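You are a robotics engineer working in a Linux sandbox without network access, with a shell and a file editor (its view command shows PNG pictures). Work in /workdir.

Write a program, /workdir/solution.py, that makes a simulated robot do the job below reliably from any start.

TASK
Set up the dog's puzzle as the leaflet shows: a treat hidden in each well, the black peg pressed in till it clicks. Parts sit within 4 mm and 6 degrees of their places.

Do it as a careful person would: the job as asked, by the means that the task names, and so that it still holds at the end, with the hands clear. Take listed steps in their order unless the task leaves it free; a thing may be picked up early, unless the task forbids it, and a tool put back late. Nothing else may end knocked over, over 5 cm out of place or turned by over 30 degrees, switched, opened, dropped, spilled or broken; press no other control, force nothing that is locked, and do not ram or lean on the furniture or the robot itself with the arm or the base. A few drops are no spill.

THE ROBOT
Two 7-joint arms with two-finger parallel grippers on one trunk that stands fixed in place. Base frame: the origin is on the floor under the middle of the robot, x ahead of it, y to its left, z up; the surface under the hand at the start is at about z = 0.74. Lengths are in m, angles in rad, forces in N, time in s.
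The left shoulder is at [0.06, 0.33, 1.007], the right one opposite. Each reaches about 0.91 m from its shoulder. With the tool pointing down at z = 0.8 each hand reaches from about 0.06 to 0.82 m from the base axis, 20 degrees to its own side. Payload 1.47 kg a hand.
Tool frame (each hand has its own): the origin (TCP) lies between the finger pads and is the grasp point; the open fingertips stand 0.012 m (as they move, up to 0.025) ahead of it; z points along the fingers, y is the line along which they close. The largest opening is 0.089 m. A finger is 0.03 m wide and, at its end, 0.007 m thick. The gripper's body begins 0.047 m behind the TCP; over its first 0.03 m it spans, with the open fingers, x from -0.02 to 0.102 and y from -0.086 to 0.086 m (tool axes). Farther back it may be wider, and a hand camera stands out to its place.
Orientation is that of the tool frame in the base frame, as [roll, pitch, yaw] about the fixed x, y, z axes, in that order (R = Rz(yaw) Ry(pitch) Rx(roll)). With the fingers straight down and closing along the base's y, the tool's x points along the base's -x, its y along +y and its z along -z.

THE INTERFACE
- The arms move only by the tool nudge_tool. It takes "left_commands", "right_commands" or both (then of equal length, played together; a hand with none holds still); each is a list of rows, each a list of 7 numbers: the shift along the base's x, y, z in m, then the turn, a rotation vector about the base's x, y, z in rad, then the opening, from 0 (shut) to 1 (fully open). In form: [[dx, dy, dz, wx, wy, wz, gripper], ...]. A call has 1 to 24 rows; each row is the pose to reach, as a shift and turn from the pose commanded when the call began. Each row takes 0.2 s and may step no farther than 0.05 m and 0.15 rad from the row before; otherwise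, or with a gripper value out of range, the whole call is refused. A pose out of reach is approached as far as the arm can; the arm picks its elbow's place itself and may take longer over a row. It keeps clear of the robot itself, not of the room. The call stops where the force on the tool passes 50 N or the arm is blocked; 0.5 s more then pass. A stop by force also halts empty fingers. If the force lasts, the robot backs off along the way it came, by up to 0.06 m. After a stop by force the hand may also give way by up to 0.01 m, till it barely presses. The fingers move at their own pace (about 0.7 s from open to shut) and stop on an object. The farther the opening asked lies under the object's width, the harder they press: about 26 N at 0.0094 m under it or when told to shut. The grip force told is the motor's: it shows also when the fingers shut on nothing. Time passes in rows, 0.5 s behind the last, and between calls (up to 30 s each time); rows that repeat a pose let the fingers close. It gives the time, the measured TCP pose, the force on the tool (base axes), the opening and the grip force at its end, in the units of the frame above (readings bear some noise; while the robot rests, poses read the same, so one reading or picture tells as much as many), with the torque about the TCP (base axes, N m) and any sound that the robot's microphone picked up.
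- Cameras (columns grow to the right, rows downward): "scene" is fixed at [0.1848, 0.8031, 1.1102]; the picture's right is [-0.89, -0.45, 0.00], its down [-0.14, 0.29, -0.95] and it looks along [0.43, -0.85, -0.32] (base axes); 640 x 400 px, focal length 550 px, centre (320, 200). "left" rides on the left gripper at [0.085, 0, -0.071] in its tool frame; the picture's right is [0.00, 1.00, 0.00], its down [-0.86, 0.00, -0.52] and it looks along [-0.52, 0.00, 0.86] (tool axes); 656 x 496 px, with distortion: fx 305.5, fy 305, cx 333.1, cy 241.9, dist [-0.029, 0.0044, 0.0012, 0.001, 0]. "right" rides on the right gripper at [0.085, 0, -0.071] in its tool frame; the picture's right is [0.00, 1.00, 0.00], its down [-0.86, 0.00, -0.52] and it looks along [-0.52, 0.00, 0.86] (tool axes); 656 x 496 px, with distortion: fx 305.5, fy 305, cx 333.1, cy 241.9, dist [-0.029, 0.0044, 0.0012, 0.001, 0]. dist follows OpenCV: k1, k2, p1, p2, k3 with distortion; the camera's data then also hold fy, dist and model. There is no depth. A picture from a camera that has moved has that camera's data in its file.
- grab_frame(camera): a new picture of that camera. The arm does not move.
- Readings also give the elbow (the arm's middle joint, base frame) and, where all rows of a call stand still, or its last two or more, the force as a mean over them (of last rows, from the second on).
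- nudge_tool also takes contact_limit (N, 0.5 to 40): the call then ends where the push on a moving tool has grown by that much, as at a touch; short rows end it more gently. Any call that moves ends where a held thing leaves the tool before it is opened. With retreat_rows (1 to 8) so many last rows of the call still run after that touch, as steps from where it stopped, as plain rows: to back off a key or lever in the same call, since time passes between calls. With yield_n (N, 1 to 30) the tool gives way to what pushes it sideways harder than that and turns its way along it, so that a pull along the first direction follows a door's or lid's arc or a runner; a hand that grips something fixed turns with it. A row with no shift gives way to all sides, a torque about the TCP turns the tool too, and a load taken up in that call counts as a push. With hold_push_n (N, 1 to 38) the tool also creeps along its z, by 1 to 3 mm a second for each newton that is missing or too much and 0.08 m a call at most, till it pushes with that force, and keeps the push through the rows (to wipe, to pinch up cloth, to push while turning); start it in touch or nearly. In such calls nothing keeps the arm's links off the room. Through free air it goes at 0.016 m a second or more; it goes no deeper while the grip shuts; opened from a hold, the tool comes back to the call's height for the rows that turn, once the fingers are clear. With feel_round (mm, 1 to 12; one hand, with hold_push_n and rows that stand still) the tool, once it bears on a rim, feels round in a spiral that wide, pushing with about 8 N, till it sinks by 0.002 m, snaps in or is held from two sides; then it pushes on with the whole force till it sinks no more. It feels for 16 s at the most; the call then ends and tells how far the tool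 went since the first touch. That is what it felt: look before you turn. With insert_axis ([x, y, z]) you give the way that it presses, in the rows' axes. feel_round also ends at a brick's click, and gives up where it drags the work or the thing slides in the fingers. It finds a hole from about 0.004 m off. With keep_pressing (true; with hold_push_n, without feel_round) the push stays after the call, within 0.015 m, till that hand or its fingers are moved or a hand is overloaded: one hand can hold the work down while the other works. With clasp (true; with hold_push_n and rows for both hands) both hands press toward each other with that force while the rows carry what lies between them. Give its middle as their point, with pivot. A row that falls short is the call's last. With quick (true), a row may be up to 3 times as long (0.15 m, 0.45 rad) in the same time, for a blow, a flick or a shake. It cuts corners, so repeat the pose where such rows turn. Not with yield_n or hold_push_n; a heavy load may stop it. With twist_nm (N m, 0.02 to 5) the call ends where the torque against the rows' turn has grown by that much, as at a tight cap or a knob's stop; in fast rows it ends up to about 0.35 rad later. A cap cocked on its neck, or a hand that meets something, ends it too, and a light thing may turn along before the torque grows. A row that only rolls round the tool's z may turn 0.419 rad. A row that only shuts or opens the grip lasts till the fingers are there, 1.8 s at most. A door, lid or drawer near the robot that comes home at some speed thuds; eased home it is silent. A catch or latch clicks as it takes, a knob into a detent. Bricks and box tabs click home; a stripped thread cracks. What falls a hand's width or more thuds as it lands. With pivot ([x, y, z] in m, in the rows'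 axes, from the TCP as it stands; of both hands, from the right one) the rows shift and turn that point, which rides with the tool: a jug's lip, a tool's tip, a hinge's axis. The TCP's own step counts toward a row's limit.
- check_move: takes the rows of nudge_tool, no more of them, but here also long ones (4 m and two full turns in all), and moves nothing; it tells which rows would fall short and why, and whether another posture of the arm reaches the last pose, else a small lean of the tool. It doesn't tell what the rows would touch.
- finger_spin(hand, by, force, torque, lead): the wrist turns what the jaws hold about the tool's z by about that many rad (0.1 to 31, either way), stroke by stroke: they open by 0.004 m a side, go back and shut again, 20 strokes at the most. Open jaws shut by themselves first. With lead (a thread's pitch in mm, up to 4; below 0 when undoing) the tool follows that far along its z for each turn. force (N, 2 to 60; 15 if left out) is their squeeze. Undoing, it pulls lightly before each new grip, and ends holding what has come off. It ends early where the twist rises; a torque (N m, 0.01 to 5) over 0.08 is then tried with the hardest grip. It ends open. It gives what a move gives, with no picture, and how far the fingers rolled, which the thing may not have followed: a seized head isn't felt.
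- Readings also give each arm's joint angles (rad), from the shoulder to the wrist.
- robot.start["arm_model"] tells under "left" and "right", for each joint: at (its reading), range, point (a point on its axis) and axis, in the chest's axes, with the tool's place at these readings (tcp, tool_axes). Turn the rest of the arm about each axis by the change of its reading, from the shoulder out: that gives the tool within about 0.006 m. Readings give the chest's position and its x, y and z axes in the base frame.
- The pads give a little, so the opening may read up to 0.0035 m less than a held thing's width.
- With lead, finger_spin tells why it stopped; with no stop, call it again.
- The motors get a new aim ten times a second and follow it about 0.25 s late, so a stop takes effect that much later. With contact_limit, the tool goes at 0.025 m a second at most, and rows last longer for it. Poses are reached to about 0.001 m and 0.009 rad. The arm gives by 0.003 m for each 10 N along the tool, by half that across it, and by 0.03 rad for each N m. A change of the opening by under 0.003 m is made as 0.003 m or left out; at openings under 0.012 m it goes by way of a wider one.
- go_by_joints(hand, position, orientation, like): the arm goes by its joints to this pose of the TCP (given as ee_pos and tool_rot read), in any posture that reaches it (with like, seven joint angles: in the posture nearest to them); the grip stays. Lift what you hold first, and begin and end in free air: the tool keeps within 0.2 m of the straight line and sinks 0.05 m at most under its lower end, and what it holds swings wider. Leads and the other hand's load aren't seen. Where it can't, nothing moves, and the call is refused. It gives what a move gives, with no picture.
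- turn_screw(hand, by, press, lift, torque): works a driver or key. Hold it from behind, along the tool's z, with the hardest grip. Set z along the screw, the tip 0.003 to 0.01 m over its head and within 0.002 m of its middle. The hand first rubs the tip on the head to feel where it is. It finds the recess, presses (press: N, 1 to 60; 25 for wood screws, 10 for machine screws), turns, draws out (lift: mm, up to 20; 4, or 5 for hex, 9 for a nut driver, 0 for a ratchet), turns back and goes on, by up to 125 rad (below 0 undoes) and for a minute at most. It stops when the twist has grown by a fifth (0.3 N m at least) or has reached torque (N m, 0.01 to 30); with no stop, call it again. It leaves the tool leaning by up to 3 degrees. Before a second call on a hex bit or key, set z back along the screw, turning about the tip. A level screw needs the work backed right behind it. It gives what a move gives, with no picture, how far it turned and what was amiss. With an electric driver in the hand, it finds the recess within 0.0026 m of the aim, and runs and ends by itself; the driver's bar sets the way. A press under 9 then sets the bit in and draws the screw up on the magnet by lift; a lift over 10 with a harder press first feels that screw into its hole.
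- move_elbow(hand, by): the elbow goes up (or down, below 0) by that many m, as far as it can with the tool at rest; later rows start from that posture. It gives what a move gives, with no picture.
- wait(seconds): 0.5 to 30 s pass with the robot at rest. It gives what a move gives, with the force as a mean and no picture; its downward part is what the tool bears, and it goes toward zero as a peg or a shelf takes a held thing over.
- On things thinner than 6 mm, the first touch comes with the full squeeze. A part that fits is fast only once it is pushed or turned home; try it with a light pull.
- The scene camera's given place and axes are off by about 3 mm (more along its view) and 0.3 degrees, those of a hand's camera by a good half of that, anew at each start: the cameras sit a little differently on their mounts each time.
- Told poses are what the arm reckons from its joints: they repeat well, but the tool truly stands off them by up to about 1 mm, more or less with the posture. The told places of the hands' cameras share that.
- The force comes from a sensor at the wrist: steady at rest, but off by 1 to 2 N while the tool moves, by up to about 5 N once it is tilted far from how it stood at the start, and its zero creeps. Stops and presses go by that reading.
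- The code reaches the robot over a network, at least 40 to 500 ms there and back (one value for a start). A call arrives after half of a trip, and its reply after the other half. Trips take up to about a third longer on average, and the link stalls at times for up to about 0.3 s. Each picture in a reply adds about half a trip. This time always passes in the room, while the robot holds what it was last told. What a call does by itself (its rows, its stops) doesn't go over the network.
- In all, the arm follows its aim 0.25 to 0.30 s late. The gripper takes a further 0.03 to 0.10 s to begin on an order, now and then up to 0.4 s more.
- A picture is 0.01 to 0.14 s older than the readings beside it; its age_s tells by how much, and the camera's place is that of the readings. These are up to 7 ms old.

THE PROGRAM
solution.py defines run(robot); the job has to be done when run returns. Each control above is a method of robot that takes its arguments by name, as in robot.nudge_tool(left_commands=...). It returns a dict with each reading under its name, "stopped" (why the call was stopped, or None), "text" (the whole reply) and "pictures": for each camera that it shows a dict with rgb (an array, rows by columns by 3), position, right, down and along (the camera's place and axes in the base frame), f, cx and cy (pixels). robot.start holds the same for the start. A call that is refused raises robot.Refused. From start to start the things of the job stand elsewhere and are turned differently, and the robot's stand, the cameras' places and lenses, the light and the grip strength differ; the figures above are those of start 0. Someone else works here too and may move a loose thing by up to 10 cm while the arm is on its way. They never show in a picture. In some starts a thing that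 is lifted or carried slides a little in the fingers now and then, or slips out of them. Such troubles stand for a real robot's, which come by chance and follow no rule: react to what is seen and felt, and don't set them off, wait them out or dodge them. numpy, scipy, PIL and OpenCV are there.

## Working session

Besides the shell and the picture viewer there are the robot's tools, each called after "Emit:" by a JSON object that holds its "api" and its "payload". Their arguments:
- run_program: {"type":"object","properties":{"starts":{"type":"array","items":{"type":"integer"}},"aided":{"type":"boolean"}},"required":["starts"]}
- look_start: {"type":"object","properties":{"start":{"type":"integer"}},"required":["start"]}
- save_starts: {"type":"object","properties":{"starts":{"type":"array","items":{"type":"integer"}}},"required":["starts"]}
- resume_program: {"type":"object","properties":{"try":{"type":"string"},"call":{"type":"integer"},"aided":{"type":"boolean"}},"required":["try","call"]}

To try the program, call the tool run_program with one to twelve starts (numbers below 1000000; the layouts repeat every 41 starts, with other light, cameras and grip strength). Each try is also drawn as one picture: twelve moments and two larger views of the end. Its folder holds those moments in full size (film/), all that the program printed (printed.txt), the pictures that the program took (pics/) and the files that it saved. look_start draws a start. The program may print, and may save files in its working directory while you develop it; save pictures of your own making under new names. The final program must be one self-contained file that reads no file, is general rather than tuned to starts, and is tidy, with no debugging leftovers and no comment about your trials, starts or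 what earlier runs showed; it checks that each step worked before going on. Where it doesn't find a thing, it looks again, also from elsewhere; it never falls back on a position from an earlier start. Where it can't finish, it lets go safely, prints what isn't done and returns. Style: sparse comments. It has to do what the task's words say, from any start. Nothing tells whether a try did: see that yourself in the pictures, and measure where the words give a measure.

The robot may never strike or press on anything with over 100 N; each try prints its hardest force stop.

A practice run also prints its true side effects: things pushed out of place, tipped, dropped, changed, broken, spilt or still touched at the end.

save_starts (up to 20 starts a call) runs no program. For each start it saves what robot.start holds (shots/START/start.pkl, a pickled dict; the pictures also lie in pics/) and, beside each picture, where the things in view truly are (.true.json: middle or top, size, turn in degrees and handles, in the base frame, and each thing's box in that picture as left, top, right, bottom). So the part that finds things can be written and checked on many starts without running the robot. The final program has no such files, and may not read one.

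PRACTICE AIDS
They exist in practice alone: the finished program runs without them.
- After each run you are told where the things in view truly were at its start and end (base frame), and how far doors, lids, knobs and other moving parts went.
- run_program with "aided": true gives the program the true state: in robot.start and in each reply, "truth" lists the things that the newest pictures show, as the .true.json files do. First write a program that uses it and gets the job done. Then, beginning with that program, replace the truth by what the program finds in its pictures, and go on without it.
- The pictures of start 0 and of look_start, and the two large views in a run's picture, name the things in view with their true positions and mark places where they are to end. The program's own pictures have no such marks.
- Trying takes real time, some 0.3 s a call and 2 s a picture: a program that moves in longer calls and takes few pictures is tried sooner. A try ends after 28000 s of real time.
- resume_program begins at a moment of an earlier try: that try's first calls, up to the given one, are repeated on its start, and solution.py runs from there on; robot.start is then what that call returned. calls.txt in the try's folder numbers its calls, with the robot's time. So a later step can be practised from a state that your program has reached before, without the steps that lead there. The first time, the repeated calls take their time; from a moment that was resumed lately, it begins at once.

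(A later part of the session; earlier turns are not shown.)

```bash
cd /workdir && cp -r src old/src5 && cp solution.py old/solution_run016.py && wc -l src/*.py && cat tools/build.sh && cat src/z_dev.py
```

```text
  170 src/a_model.py
  200 src/b_vision.py
  186 src/c_search.py
  217 src/d_arm.py
  114 src/e_places.py
  209 src/f_scene.py
  141 src/g_motion.py
  464 src/h_job.py
  105 src/z_dev.py
 1806 total
#!/bin/bash
cd /workdir
if [ "$1" = final ]; then cat src/[a-y]_*.py > solution.py; else cat src/[a-z]_*.py > solution.py; fi
python -m py_compile solution.py && wc -l solution.py; rm -rf __pycache__


# ======== dev tail
import time as _time, sys as _sys, pickle as _pickle
np.set_printoptions(precision=2, suppress=True, linewidth=220)
_looks = []
_log = open('log.txt', 'w')
import builtins as _b
def _p(*a): _b.print(*a, file=_log, flush=True)
def print(*a): _p(*a); _b.print('#%d' % _spy.n, *a)
_DROP = None  # ({'treat': .2, 'slider': .25, 'lid': .3, 'peg': .4}, 4, (.15, .95))
class _Spy:
    def __init__(s, r):
        s.r, s.start, s.Refused, s.n, s.truth, s.t, s.k = r, r.start, r.Refused, 0, r.start.get('truth'), 0, 0
        s.drops, s.rng = 0, np.random.default_rng(int(r.start['pictures']['scene']['rgb'].sum()))
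    def __getattr__(s, name):
        def call(**k):
            f = _sys._getframe(1); chain = []
            while f and len(chain) < 2:
                n = f.f_code.co_name
                if not n.startswith(('<', '_')) and n not in ('nudge', 'follow', 'move', 'look', 'carry', 'go', 'lookouts', 'push'): chain.append(n)
                f = f.f_back
            s.n += 1; chain = '<'.join(chain)
            key = [a for a in k if a.endswith('commands')]
            arm = key and _job and getattr(_job, key[0].split('_')[0])
            if _DROP and arm and arm.load and chain.startswith('hover<set_down') and len(k[key[0]]) > 5 and _spy.drops < _DROP[1] and s.rng.random() < _DROP[0].get(arm.load.kind, 0):
                rows = k[key[0]]; cut = int(len(rows) * s.rng.uniform(*_DROP[2])); rows = [list(r) for r in rows[:cut + 2]]; s.drops += 1
                for r in rows[cut:]: r[6] = (arm.opening + 0.02) / arm.widest
                s.r.nudge_tool(**{key[0]: rows}); s.r.nudge_tool(**{key[0]: [[0, 0, 0, 0, 0, 0, rows[-1][6]]] * 2}); s.n += 2
                o = s.r.nudge_tool(**{key[0]: [[0] * 6 + [arm.width / arm.widest]] * 2}); o['stopped'] = 'DEV DROP ' + arm.load.name
            else: o = getattr(s.r, name)(**k)
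            if o.get('truth'): s.truth = o['truth']
            side = k.get('hand') or k.get('camera') or ('left' if 'left_commands' in k else 'right')
            opts = {a: b for a, b in k.items() if not a.endswith('commands') and a not in ('position', 'orientation', 'like')}
            if name == 'grab_frame': s.k += 1; s.chain = chain; _p('#%d LOOK %d %s %s' % (s.n, s.k, side, chain))
            else:
                extra = {a: b for a, b in o.items() if not a.startswith(('left', 'right', 'chest', 'stopped in')) and a not in ('text', 'pictures', 'time', 'truth') and b}
                if 'stopped' in extra: extra['stopped'] = extra['stopped'].split('; the commanded')[0]
                _p('#%d t%.0f %s %s' % (s.n, o['time'], side[0], chain), opts or '', np.array(o[side + '_ee_pos']) * 1000, 'F', o[side + '_force'], 'op %.1f/%.0f' % (o[side + '_opening'] * 1000, o[side + '_grip_force']), extra or '', np.array(o[side + '_joint angles']) if name != 'nudge_tool' or extra or abs(o[side + '_joint angles'][2]) > .45 else '')
            return o
        return call
_NAMES = {'board': 'puzzle board', 'treat': 'dog treat', 'peg': 'locking peg'}
def _cmp(thing, T=None):
    T = thing.T if T is None else T
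    if T is None: return 'None'
    c = apply(T, thing.middle)
    out = '%s %s yaw %.1f lean %.1f' % (thing.name, c * 1000, np.degrees(heading(T[:3, 0])), np.degrees(lean(T)))
    ts = [t for t in (_spy.truth or []) if t['name'] == _NAMES.get(thing.name, thing.name)]
    if ts:
        t = min(ts, key=lambda t: norm(c - t['centre']))
        out += ' | err %s yaw %s tilt %s' % ((c - t['centre']) * 1000, t['yaw'], t['tilt'])
    return out
def _after(name, show):
    f = getattr(Job, name)
    def _g(self, *a, **k):
        global _job; _job = self
        try: r = f(self, *a, **k)
        except Trouble: _p('   ', name, 'FAILED', _last, _best); raise
        text = show(self, r, *a)
        if text: _p('   ', name, text)
        return r
    setattr(Job, name, _g)
_fit, _best_fit, _look, _last, _best, _job = fit, best_fit, Arm.look, '', '', None
def fit(thing, *a, **k):
    global _last
    r = _fit(thing, *a, **k); _last = '(%.2f)' % r[1]; return r
def best_fit(*a, **k):
    global _best
    r = _best_fit(*a, **k); _best = '[%.2f]' % r[0]; return r
def _l(arm, reply=None):
    v = _look(arm, reply)
    if reply is None:
        _looks.append(dict(side=arm.side, tool=arm.tool, opening=arm.opening, mount=arm.mount, grey=arm.grey, truth=_spy.truth, chain=_spy.chain, n=_spy.n,
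                           things=[(t.name, t.T) for t in _job.things()] if _job else [], load=arm.load and arm.load.name, held=arm.held))
    return v
Arm.look = _l
_after('sight', lambda J, r, thing, *a: '%s %s %s' % (r, _best, _cmp(thing)))
_after('holds_treat', lambda J, r, v, c: '%s %s %s' % (r, c, _sq))
_after('note_stray', lambda J, r, v: '%s %s' % (_sq, [_cmp(t) for t in J.treats if t in J.riding]))
_after('count_treats', lambda J, r: '%s %d' % (sorted(J.filled), len(J.treats)))
_squares, _support, _sq, _sup = squares, support, '', ''
def squares(*a):
    global _sq
    r = _squares(*a); _sq = '<%.2f>' % r[0].max(); return r
def support(*a):
    global _sup
    r = _support(*a); _sup = '{%.2f}' % r; return r
_after('sight_load', lambda J, r, arm, view: '%s grip %s axis %s %s' % (_last, grip_point(arm.load, arm.held) * 1000, arm.held[:3, 2], _cmp(arm.load)))
_after('track_board', lambda J, r, *a: '%s %s %s' % (_last, _sup, _cmp(J.board)))
_after('examine', lambda J, r, thing, T: '%s %s %s' % (r, _best, _cmp(thing)))
_after('lid_shows', lambda J, r, v, lid: '%s %s' % (r, _cmp(lid)))
_after('peg_in_hole', lambda J, r: '%s %s %s' % (r, _best, _cmp(J.peg)))
_after('calibrate', lambda J, r, arm: str(arm.mount * 1000))
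_after('park', lambda J, r, arm: '')
_after('survey', lambda J, r: '\n      '.join(['%.2f ' % t.score + _cmp(t) for t in J.things()]))
_after('plan', lambda J, r, thing, places, arms=None: '' if arms else '%s %s cost %.2f %s' % (r[1] and r[1].side, thing.name, r[0], r[3]))
_after('stages', lambda J, r, *a: str(np.sort([s.cost for s in r])[:12]))
_run = run
def run(robot):
    global _spy
    _spy = _Spy(robot); t0 = _time.time()
    try: _run(_spy)
    finally:
        _pickle.dump(_looks, open('looks.pkl', 'wb'))
        print('real %.0f cpu %.0f' % (_time.time() - t0, _time.process_time()))
```

```bash
cd /workdir && cat src/a_model.py src/b_vision.py
```

```text
"""Sets up the dog puzzle in the leaflet's order: treats, sliders, peg, treats, lids."""
import copy

import cv2
import numpy as np
from scipy.ndimage import gaussian_filter
from scipy.spatial import Delaunay
from scipy.spatial.transform import Rotation

MM = 0.001
PI = np.pi
UP = np.array([0.0, 0.0, 1.0])
TABLE_Z = 0.74
CAMERA = np.array([0.085, 0.0, -0.071])
CAMERA_PITCH = 0.544


class Trouble(Exception):
    """A step did not work out."""


# ---------------------------------------------------------------- geometry

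def frame(p=(0, 0, 0), w=(0, 0, 0)):
    T = np.eye(4)
    T[:3, :3] = cv2.Rodrigues(np.array(w, float))[0]
    T[:3, 3] = p
    return T


def apply(T, P):
    return np.asarray(P) @ T[:3, :3].T + T[:3, 3]


def inverse(T):
    return np.linalg.inv(T)


def wrap(angle, period=2 * PI):
    return (angle + period / 2) % period - period / 2


def heading(v):
    return np.arctan2(v[..., 1], v[..., 0])


def norm(v):
    return np.linalg.norm(v, axis=-1)


def lean(T):
    return np.arccos(np.clip(T[2, 2], -1, 1))


def levelled(T):
    return frame((T[0, 3], T[1, 3], TABLE_Z), UP * heading(T[:3, 0]))


def tool_axes(pose):
    """Axes of a pose (x, y, z, yaw, tilt, roll): the camera faces yaw, the fingers swing to it by tilt."""
    (c, ct, cr), (s, st, sr) = (np.moveaxis(f(pose[..., 3:, None]), -2, 0) for f in (np.cos, np.sin))
    ahead, left = np.concatenate([ct, 0 * ct, st], -1), np.concatenate([-sr * st, -cr, sr * ct], -1)
    return np.stack([c * ahead - s * left, s * ahead + c * left, np.concatenate([cr * st, -sr, -cr * ct], -1)], -2)


def tool_frame(pose):
    T = frame(pose[:3])
    T[:3, :3] = tool_axes(np.asarray(pose))
    return T


# ---------------------------------------------------------------- shapes, as convex pieces given in mm

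def lathe(*profile, at=(0, 0), sides=36):
    a = np.arange(sides) * 2 * PI / sides
    return MM * np.vstack([np.c_[at[0] + r * np.cos(a), at[1] + r * np.sin(a), 0 * a + z] for r, z in profile])


def box(xs, ys, zs, cuts=2):
    return MM * np.array([(x, y, z) for x in np.linspace(*xs, cuts) for y in ys for z in zs], float)


def grid(xs, ys, zs, counts):
    axes = [np.linspace(*span, n) for span, n in zip((xs, ys, zs), counts)]
    return MM * np.stack(np.meshgrid(*axes, indexing="ij"), -1).reshape(-1, 3)


def plate(half_x, half_y, corner, zs):
    a = np.arange(4)[:, None] * PI / 2 + np.linspace(0, PI / 2, 4)
    middles = np.array([(1, 1), (-1, 1), (-1, -1), (1, -1)]) * (half_x - corner, half_y - corner)
    rim = (middles[:, None] + corner * np.stack([np.cos(a), np.sin(a)], -1)).reshape(-1, 2)
    return MM * np.vstack([np.c_[rim, np.full(len(rim), z)] for z in zs])


def fingertip(opening):
    """How far the fingertips stand ahead of the TCP; they swing on 55 mm links."""
    return np.sqrt(0.055 ** 2 - (opening / 2 - 0.009) ** 2) - 0.030


def finger_pieces(opening):
    w, t = opening / 2 / MM, fingertip(opening) / MM
    one = [box((-15, 15), (w, w + 7), (t - 34, t)),
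           box((-10, 10), (w + 1, w + 14), (t - 55, t - 13)),
           np.vstack([box((-15, 15), (w + 4, w + 20), (t - 55, t - 39)), box((-15, 15), (10, 28), (-80, -76))]),
           np.vstack([box((-8, 8), (w + 15, w + 38), (t - 60, t - 52)), box((-8, 8), (27, 43), (-95, -85))])]
    return one + [piece * (1, -1, 1) for piece in one]


FLOOR = 32
CHANNEL_Y = 45
CHANNEL_WELLS = {"green": (-110, CHANNEL_Y), "orange": (-59, CHANNEL_Y), "purple": (-8, CHANNEL_Y)}
ROUND_WELLS = {"blue": (95, -50), "yellow": (0, -50), "red": (-95, -50)}
WELLS = {**CHANNEL_WELLS, **ROUND_WELLS}
PEG_HOLE = (27.4, CHANNEL_Y)
PEG_LOOSE, PEG_HOME, PEG_LENGTH = 17, 7, 52
PEG_LEAN = 1.44
DISH_FLOOR = 4
WELL_FLOOR = 7
TREAT_HEIGHT = 16
BAY = (105, CHANNEL_Y)
SLAB = np.vstack([plate(150, 95, 5, (0, FLOOR)), box((-140, 140), (-95, 95), (0, FLOOR), 15)])
RAILS = [box((-147, 145), (3, 16), (FLOOR, 41), 15), box((-147, 145), (74, 87), (FLOOR, 41), 15),
         box((-147, 60), (3, 24), (41, 46), 11), box((-147, 60), (66, 87), (41, 46), 11),
         box((-147, -136.5), (3, 87), (FLOOR, 46))]

SHAPES = {
    "board": [SLAB] + RAILS,
    "slider": [plate(25, 28, 4.5, (0, 7)), lathe((7.7, 7), (7.7, 20)),
               lathe((7.7, 20), (10.4, 24), (10.4, 32), (8.3, 34))],
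    "lid": [lathe((16.5, 0), (16.5, 7)), lathe((26, 7), (26, 12)), lathe((8, 12), (8, 25)),
            lathe((8, 25), (10.5, 29), (10.5, 37), (9, 39))],
    "peg": [lathe((5, 0), (6.5, 1.7), (6.5, 37)), lathe((6.5, 36.5), (11.7, 39), (11.7, 50.7), (10.7, 52))],
    "treat": [np.vstack([plate(6.7, 6.7, 0.2, (0, 16)), plate(8, 8, 1.5, (0.5, 15.5)), plate(8.5, 8.5, 2, (2, 14))])],
    "block": [plate(25, 25, 2, (0, 18))],
    "leaflet": [MM * np.array([(0.5 * s, y, 0.87 * s) for s in np.linspace(0, 300, 9) for y in (-210, 210)])],
}

# Outlines of the board: colour, whether it lies inside (1) or outside (-1), and pieces.
BOARD_OUTLINES = [("timber", 1, SHAPES["board"]), ("brown", 1, RAILS)] + [
    (colour, side, [lathe((r, FLOOR), at=at, sides=60)])
    for colour, at in ROUND_WELLS.items() for side, r in ((1, 34), (-1, 28))]


def ring_pieces(at):
    inner, outer = (lathe((r, FLOOR), at=at, sides=16) for r in (29.5, 34))
    return [np.array([inner[i - 1], inner[i], outer[i], outer[i - 1]]) for i in range(16)]


# Hue and its half range in degrees, least and most saturation.
COLOURS = {"red": (1, 10, 0.38, 2), "orange": (22, 9, 0.66, 2), "yellow": (49, 8, 0.44, 2),
           "green": (124, 36, 0.19, 2), "blue": (221, 20, 0.24, 2), "purple": (278, 34, 0.19, 2),
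           "brown": (17, 12, 0.24, 0.72), "timber": (28, 20, 0.19, 0.7)}


class Thing:
    def __init__(self, name, kind, colour):
        self.name, self.kind, self.colour = name, kind, colour
        self.pieces = SHAPES[kind]
        self.outlines = BOARD_OUTLINES if kind == "board" else [(colour, 1, self.pieces)]
        self.points = np.vstack(self.pieces)
        self.middle = (self.points.min(0) + self.points.max(0)) / 2
        self.T, self.score, self.missing = None, 0.0, False

    @property
    def centre(self):
        return apply(self.T, self.middle)

    def solid(self, T=None):
        return [apply(self.T if T is None else T, piece) for piece in self.pieces]


# ---------------------------------------------------------------- pictures

def ramp(x, middle, width):
    return np.clip((x - middle) / width + 0.5, 0, 1)


class View:
    """An undistorted hand-camera picture with the table's grey scaled to 1."""

    def __init__(self, picture, tool, opening, mount, grey):
        self.K = np.array([[picture["f"], 0, picture["cx"]],
                           [0, picture.get("fy", picture["f"]), picture["cy"]], [0, 0, 1]])
        rgb = cv2.undistort(picture["rgb"].astype(np.float32), self.K, np.array(picture.get("dist", [0.0] * 5)))
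        self.size = rgb.shape[:2]
        self.tool, self.told = tool, frame(picture["position"])
        self.told[:3, :3] = np.array([picture["right"], picture["down"], picture["along"]]).T
        self.remount(mount)
        self.scale = picture["f"] / (self.T[2, 3] - TABLE_Z)
        self.hidden = self.mask([apply(tool, piece) for piece in finger_pieces(opening)], 4)
        self.hidden[-int(0.1 * self.size[0]):] = True
        self.grey = self.table_grey(rgb) if grey is None else grey
        self.rgb = cv2.GaussianBlur(rgb / self.grey.astype(np.float32), (0, 0), 0.9)
        self.hsv = cv2.cvtColor(self.rgb, cv2.COLOR_RGB2HSV)
        self.wood, self.maps = np.zeros(self.size, bool), {}

    def remount(self, mount):
        self.T = self.told @ frame(mount[:3], mount[3:])
        self.inv = inverse(self.T)

    def without(self, pieces, grow=3):
        """The same picture with the pieces blanked out."""
        view = copy.copy(self)
        view.hidden = self.hidden | self.mask(pieces, grow)
        return view

    def table_grey(self, rgb):
        uv = np.mgrid[4:self.size[1]:6, 4:self.size[0]:6].reshape(2, -1).T
        P = self.on_plane(uv, TABLE_Z)
        uv = uv[(abs(P[:, 0] - 0.53) < 0.3) & (abs(P[:, 1]) < 0.53) & ~self.hidden[uv[:, 1], uv[:, 0]]]
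        seen = rgb[uv[:, 1], uv[:, 0]]
        return np.median(seen[np.ptp(seen, axis=1) < 0.3 * seen.max(1)], axis=0)

    def project(self, P, inv=None):
        Q = apply(self.inv if inv is None else inv, P) @ self.K.T
        return Q[..., :2] / np.maximum(Q[..., 2:], 1e-3)

    def rays(self, uv):
        return (np.c_[np.atleast_2d(uv), np.ones(len(np.atleast_2d(uv)))] @ inverse(self.K).T) @ self.T[:3, :3].T

    def on_plane(self, uv, z):
        d = self.rays(uv)
        return self.T[:3, 3] + d * (z - self.T[2, 3]) / np.minimum(d[:, 2:], -1e-3)

    def hull(self, piece):
        piece = piece[apply(self.inv, piece)[:, 2] > 0.015]
        if len(piece) < 3:
            return piece[:0], np.zeros((0, 2))
        uv = self.project(piece)
        order = cv2.convexHull(uv.astype(np.float32), returnPoints=False).ravel()
        return piece[order], uv[order]

    def mask(self, pieces, grow=0):
        mask = np.zeros(self.size, np.uint8)
        for piece in pieces:
            uv = self.hull(piece)[1]
            if len(uv) > 2:
                corners = np.round(uv * 8).astype(np.int32)
                cv2.fillConvexPoly(mask, corners, 1, cv2.LINE_8, 3)
                if grow:
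                    cv2.polylines(mask, [corners], True, 1, 2 * grow, cv2.LINE_8, 3)
        return mask.astype(bool)

    def colour(self, name):
        if name not in self.maps:
            h, s, v = cv2.split(self.hsv)
            if name == "black":         # against the board, only its lack of colour tells it from shadow
                span = int(0.035 * self.scale) | 1
                around = cv2.morphologyEx(v, cv2.MORPH_CLOSE, np.ones((span, span))) + 0.01
                self.maps[name] = (ramp(-s * v / (v + 0.1), -0.18, 0.12)
                                   * np.where(self.wood, 1, ramp(-v / around, -0.62, 0.36)))
            elif name == "dark":
                self.maps[name] = ramp(-v, -0.5, 0.5)
            elif name == "paper":
                self.maps[name] = ramp(v, 1.25, 0.4) * ramp(-s, -0.2, 0.1)
            else:
                hue, span, least, most = COLOURS[name]
                if name == "orange":        # gloss pales it, but it stays redder than wood
                    s = np.maximum(s, self.rgb[..., 0] - self.rgb[..., 1] + 0.29)
                self.maps[name] = (ramp(-abs(wrap(h - hue, 360)), -span, 0.5 * span) * ramp(s, least, 0.14)
                                   * ramp(-s, -most, 0.1) * ramp(v, 0.14, 0.1))
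        return self.maps[name]

    def sample(self, image, uv):
        flat = np.asarray(uv, np.float32).reshape(-1, uv.shape[-2], 2)
        out = cv2.remap(image.astype(np.float32, copy=False), flat, None, cv2.INTER_LINEAR)
        return out.reshape(uv.shape[:-1] + image.shape[2:])

    def free(self, uv):
        u, v = np.moveaxis(np.round(uv).astype(int), -1, 0)
        ok = (u > 3) & (v > 3) & (u < self.size[1] - 4) & (v < self.size[0] - 4)
        ok[ok] = ~self.hidden[v[ok], u[ok]]
        return ok

    def outline(self, pieces, spacing):
        """Points on the silhouette of the pieces, and its outward normals in the picture."""
        hulls = [hull for hull in map(self.hull, pieces) if len(hull[0]) > 2]
        sides = []
        for _, uv in hulls:
            edge = np.roll(uv, -1, 0) - uv
            normal = edge[:, ::-1] * (1, -1) / (norm(edge)[:, None] + 1e-9)
            sides.append((normal, (normal * uv).sum(1)))
        points, normals = [np.zeros((0, 3))], [np.zeros((0, 2))]
        for i, (P, _) in enumerate(hulls):
            edge = np.roll(P, -1, 0) - P
            ends = np.cumsum(norm(edge))
            s = np.arange(spacing / 2, ends[-1], spacing)
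            k = np.searchsorted(ends, s)
            Q, n = P[k] + edge[k] * (1 - (ends[k] - s) / norm(edge)[k])[:, None], sides[i][0][k]
            beside = self.project(Q) + 1.5 * n
            keep = np.ones(len(Q), bool)
            for j, (normal, offset) in enumerate(sides):
                if j != i:
                    keep &= (beside @ normal.T - offset).max(1) > 0
            points.append(Q[keep])
            normals.append(n[keep])
        return np.vstack(points), np.vstack(normals)

    def edges(self, thing, T, reach):
        """Rows of model point, normal, matching picture edge and its strength."""
        found = [np.zeros((0, 8))]
        steps = np.arange(-reach - 3, reach + 4)
        spacing = {"board": 2.5, "leaflet": 5}.get(thing.kind, 0.8) * MM
        for colour, side, pieces in thing.outlines:
            P, n = self.outline([apply(T, piece) for piece in pieces], spacing)
            uv = self.project(P)
            keep = self.free(uv)
            P, n, uv = P[keep], n[keep], uv[keep]
            if not len(P):
                continue
            line = uv[:, None] + steps[:, None] * n[:, None]
            inside, rgb = self.sample(self.colour(colour), line), self.sample(self.rgb, line)
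            change = rgb[:, 4:-2] - rgb[:, 2:-4]
            slope = norm(change - 0.8 * change.mean(-1, keepdims=True))
            drop = np.maximum(side * (inside[:, :-6] + inside[:, 1:-5] - inside[:, 5:-1] - inside[:, 6:]) / 2, 0)
            if colour == "black":
                bare = self.sample(self.wood, uv) < 0.5
                slope[bare] = np.maximum(change[bare].mean(-1), 0) / (rgb[bare, 3:-3].mean(-1) + 0.1)
                drop[bare] = np.minimum(2.5 * slope[bare], 1) * ramp(inside[bare, :-6], 0.2, 0.4)
            drop *= self.free(line[:, 3:-3])
            score = slope * drop * np.exp(-0.5 * (steps[3:-3] / reach) ** 2)
            rows, k = np.arange(len(P)), np.clip(score.argmax(1), 1, 2 * reach - 1)
            a, b, c = slope[rows, k - 1], slope[rows, k], slope[rows, k + 1]
            shift = k - reach + np.clip((c - a) / np.maximum(4 * b - 2 * a - 2 * c, 1e-6), -1, 1)
            found.append(np.c_[apply(inverse(T), P), n, uv + shift[:, None] * n, drop[rows, k]])
        return np.vstack(found)

    def misfit(self, edges, T, inv=None):
        return ((self.project(apply(T, edges[:, :3]), inv) - edges[:, 5:7]) * edges[:, 3:5]).sum(1)


def robust_step(residuals, x, spread, weights, scale):
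    """Reweighted Gauss-Newton on pixel residuals, with x held near zero by its spread."""
    free = np.flatnonzero(spread)
    r = residuals(x)
    J = np.stack([(residuals(x + 1e-5 * np.eye(len(x))[i]) - r) / 1e-5 for i in free], 1)
    prior, step = 1 / spread[free] ** 2, np.zeros(len(free))
    for _ in range(3):
        w = 0.25 * weights / (1 + ((r + J @ step) / scale) ** 2)
        step = -np.linalg.solve(J.T @ (J * w[:, None]) + np.diag(prior), J.T @ (w * r) + prior * x[free])
    x = x.copy()
    x[free] += step
    return x


FLAT = (0.02, 0.02, 0.0007, 0, 0, 0.5)
LEVEL = (0.02, 0.02, 0.01, 0, 0, 0.5)
LOOSE = (0.02, 0.02, 0.02, 0.5, 0.5, 0.5)


def fit(thing, T, views, spread=FLAT, reaches=(10, 6, 4, 3), about=None):
    """Refines a pose by its outlines; returns it with the share of them that match."""
    about = frame(apply(T, thing.middle)) if about is None else about
    rest = inverse(about) @ T
    x, spread = np.zeros(6), np.array(spread, float)

    def pose(x):
        return about @ frame(x[:3], x[3:]) @ rest

    def residuals(x):
        return np.concatenate([view.misfit(e, pose(x)) for view, e in zip(views, edges)])

    for reach in reaches:
        edges = [view.edges(thing, pose(x), reach) for view in views]
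        weights = np.concatenate([e[:, 7] for e in edges])
        if len(weights) < 12:
            return T, 0.0
        x = robust_step(residuals, x, spread, weights, reach / 4)
    return pose(x), np.mean((abs(residuals(x)) < 1.5) & (weights > 0.25))
```

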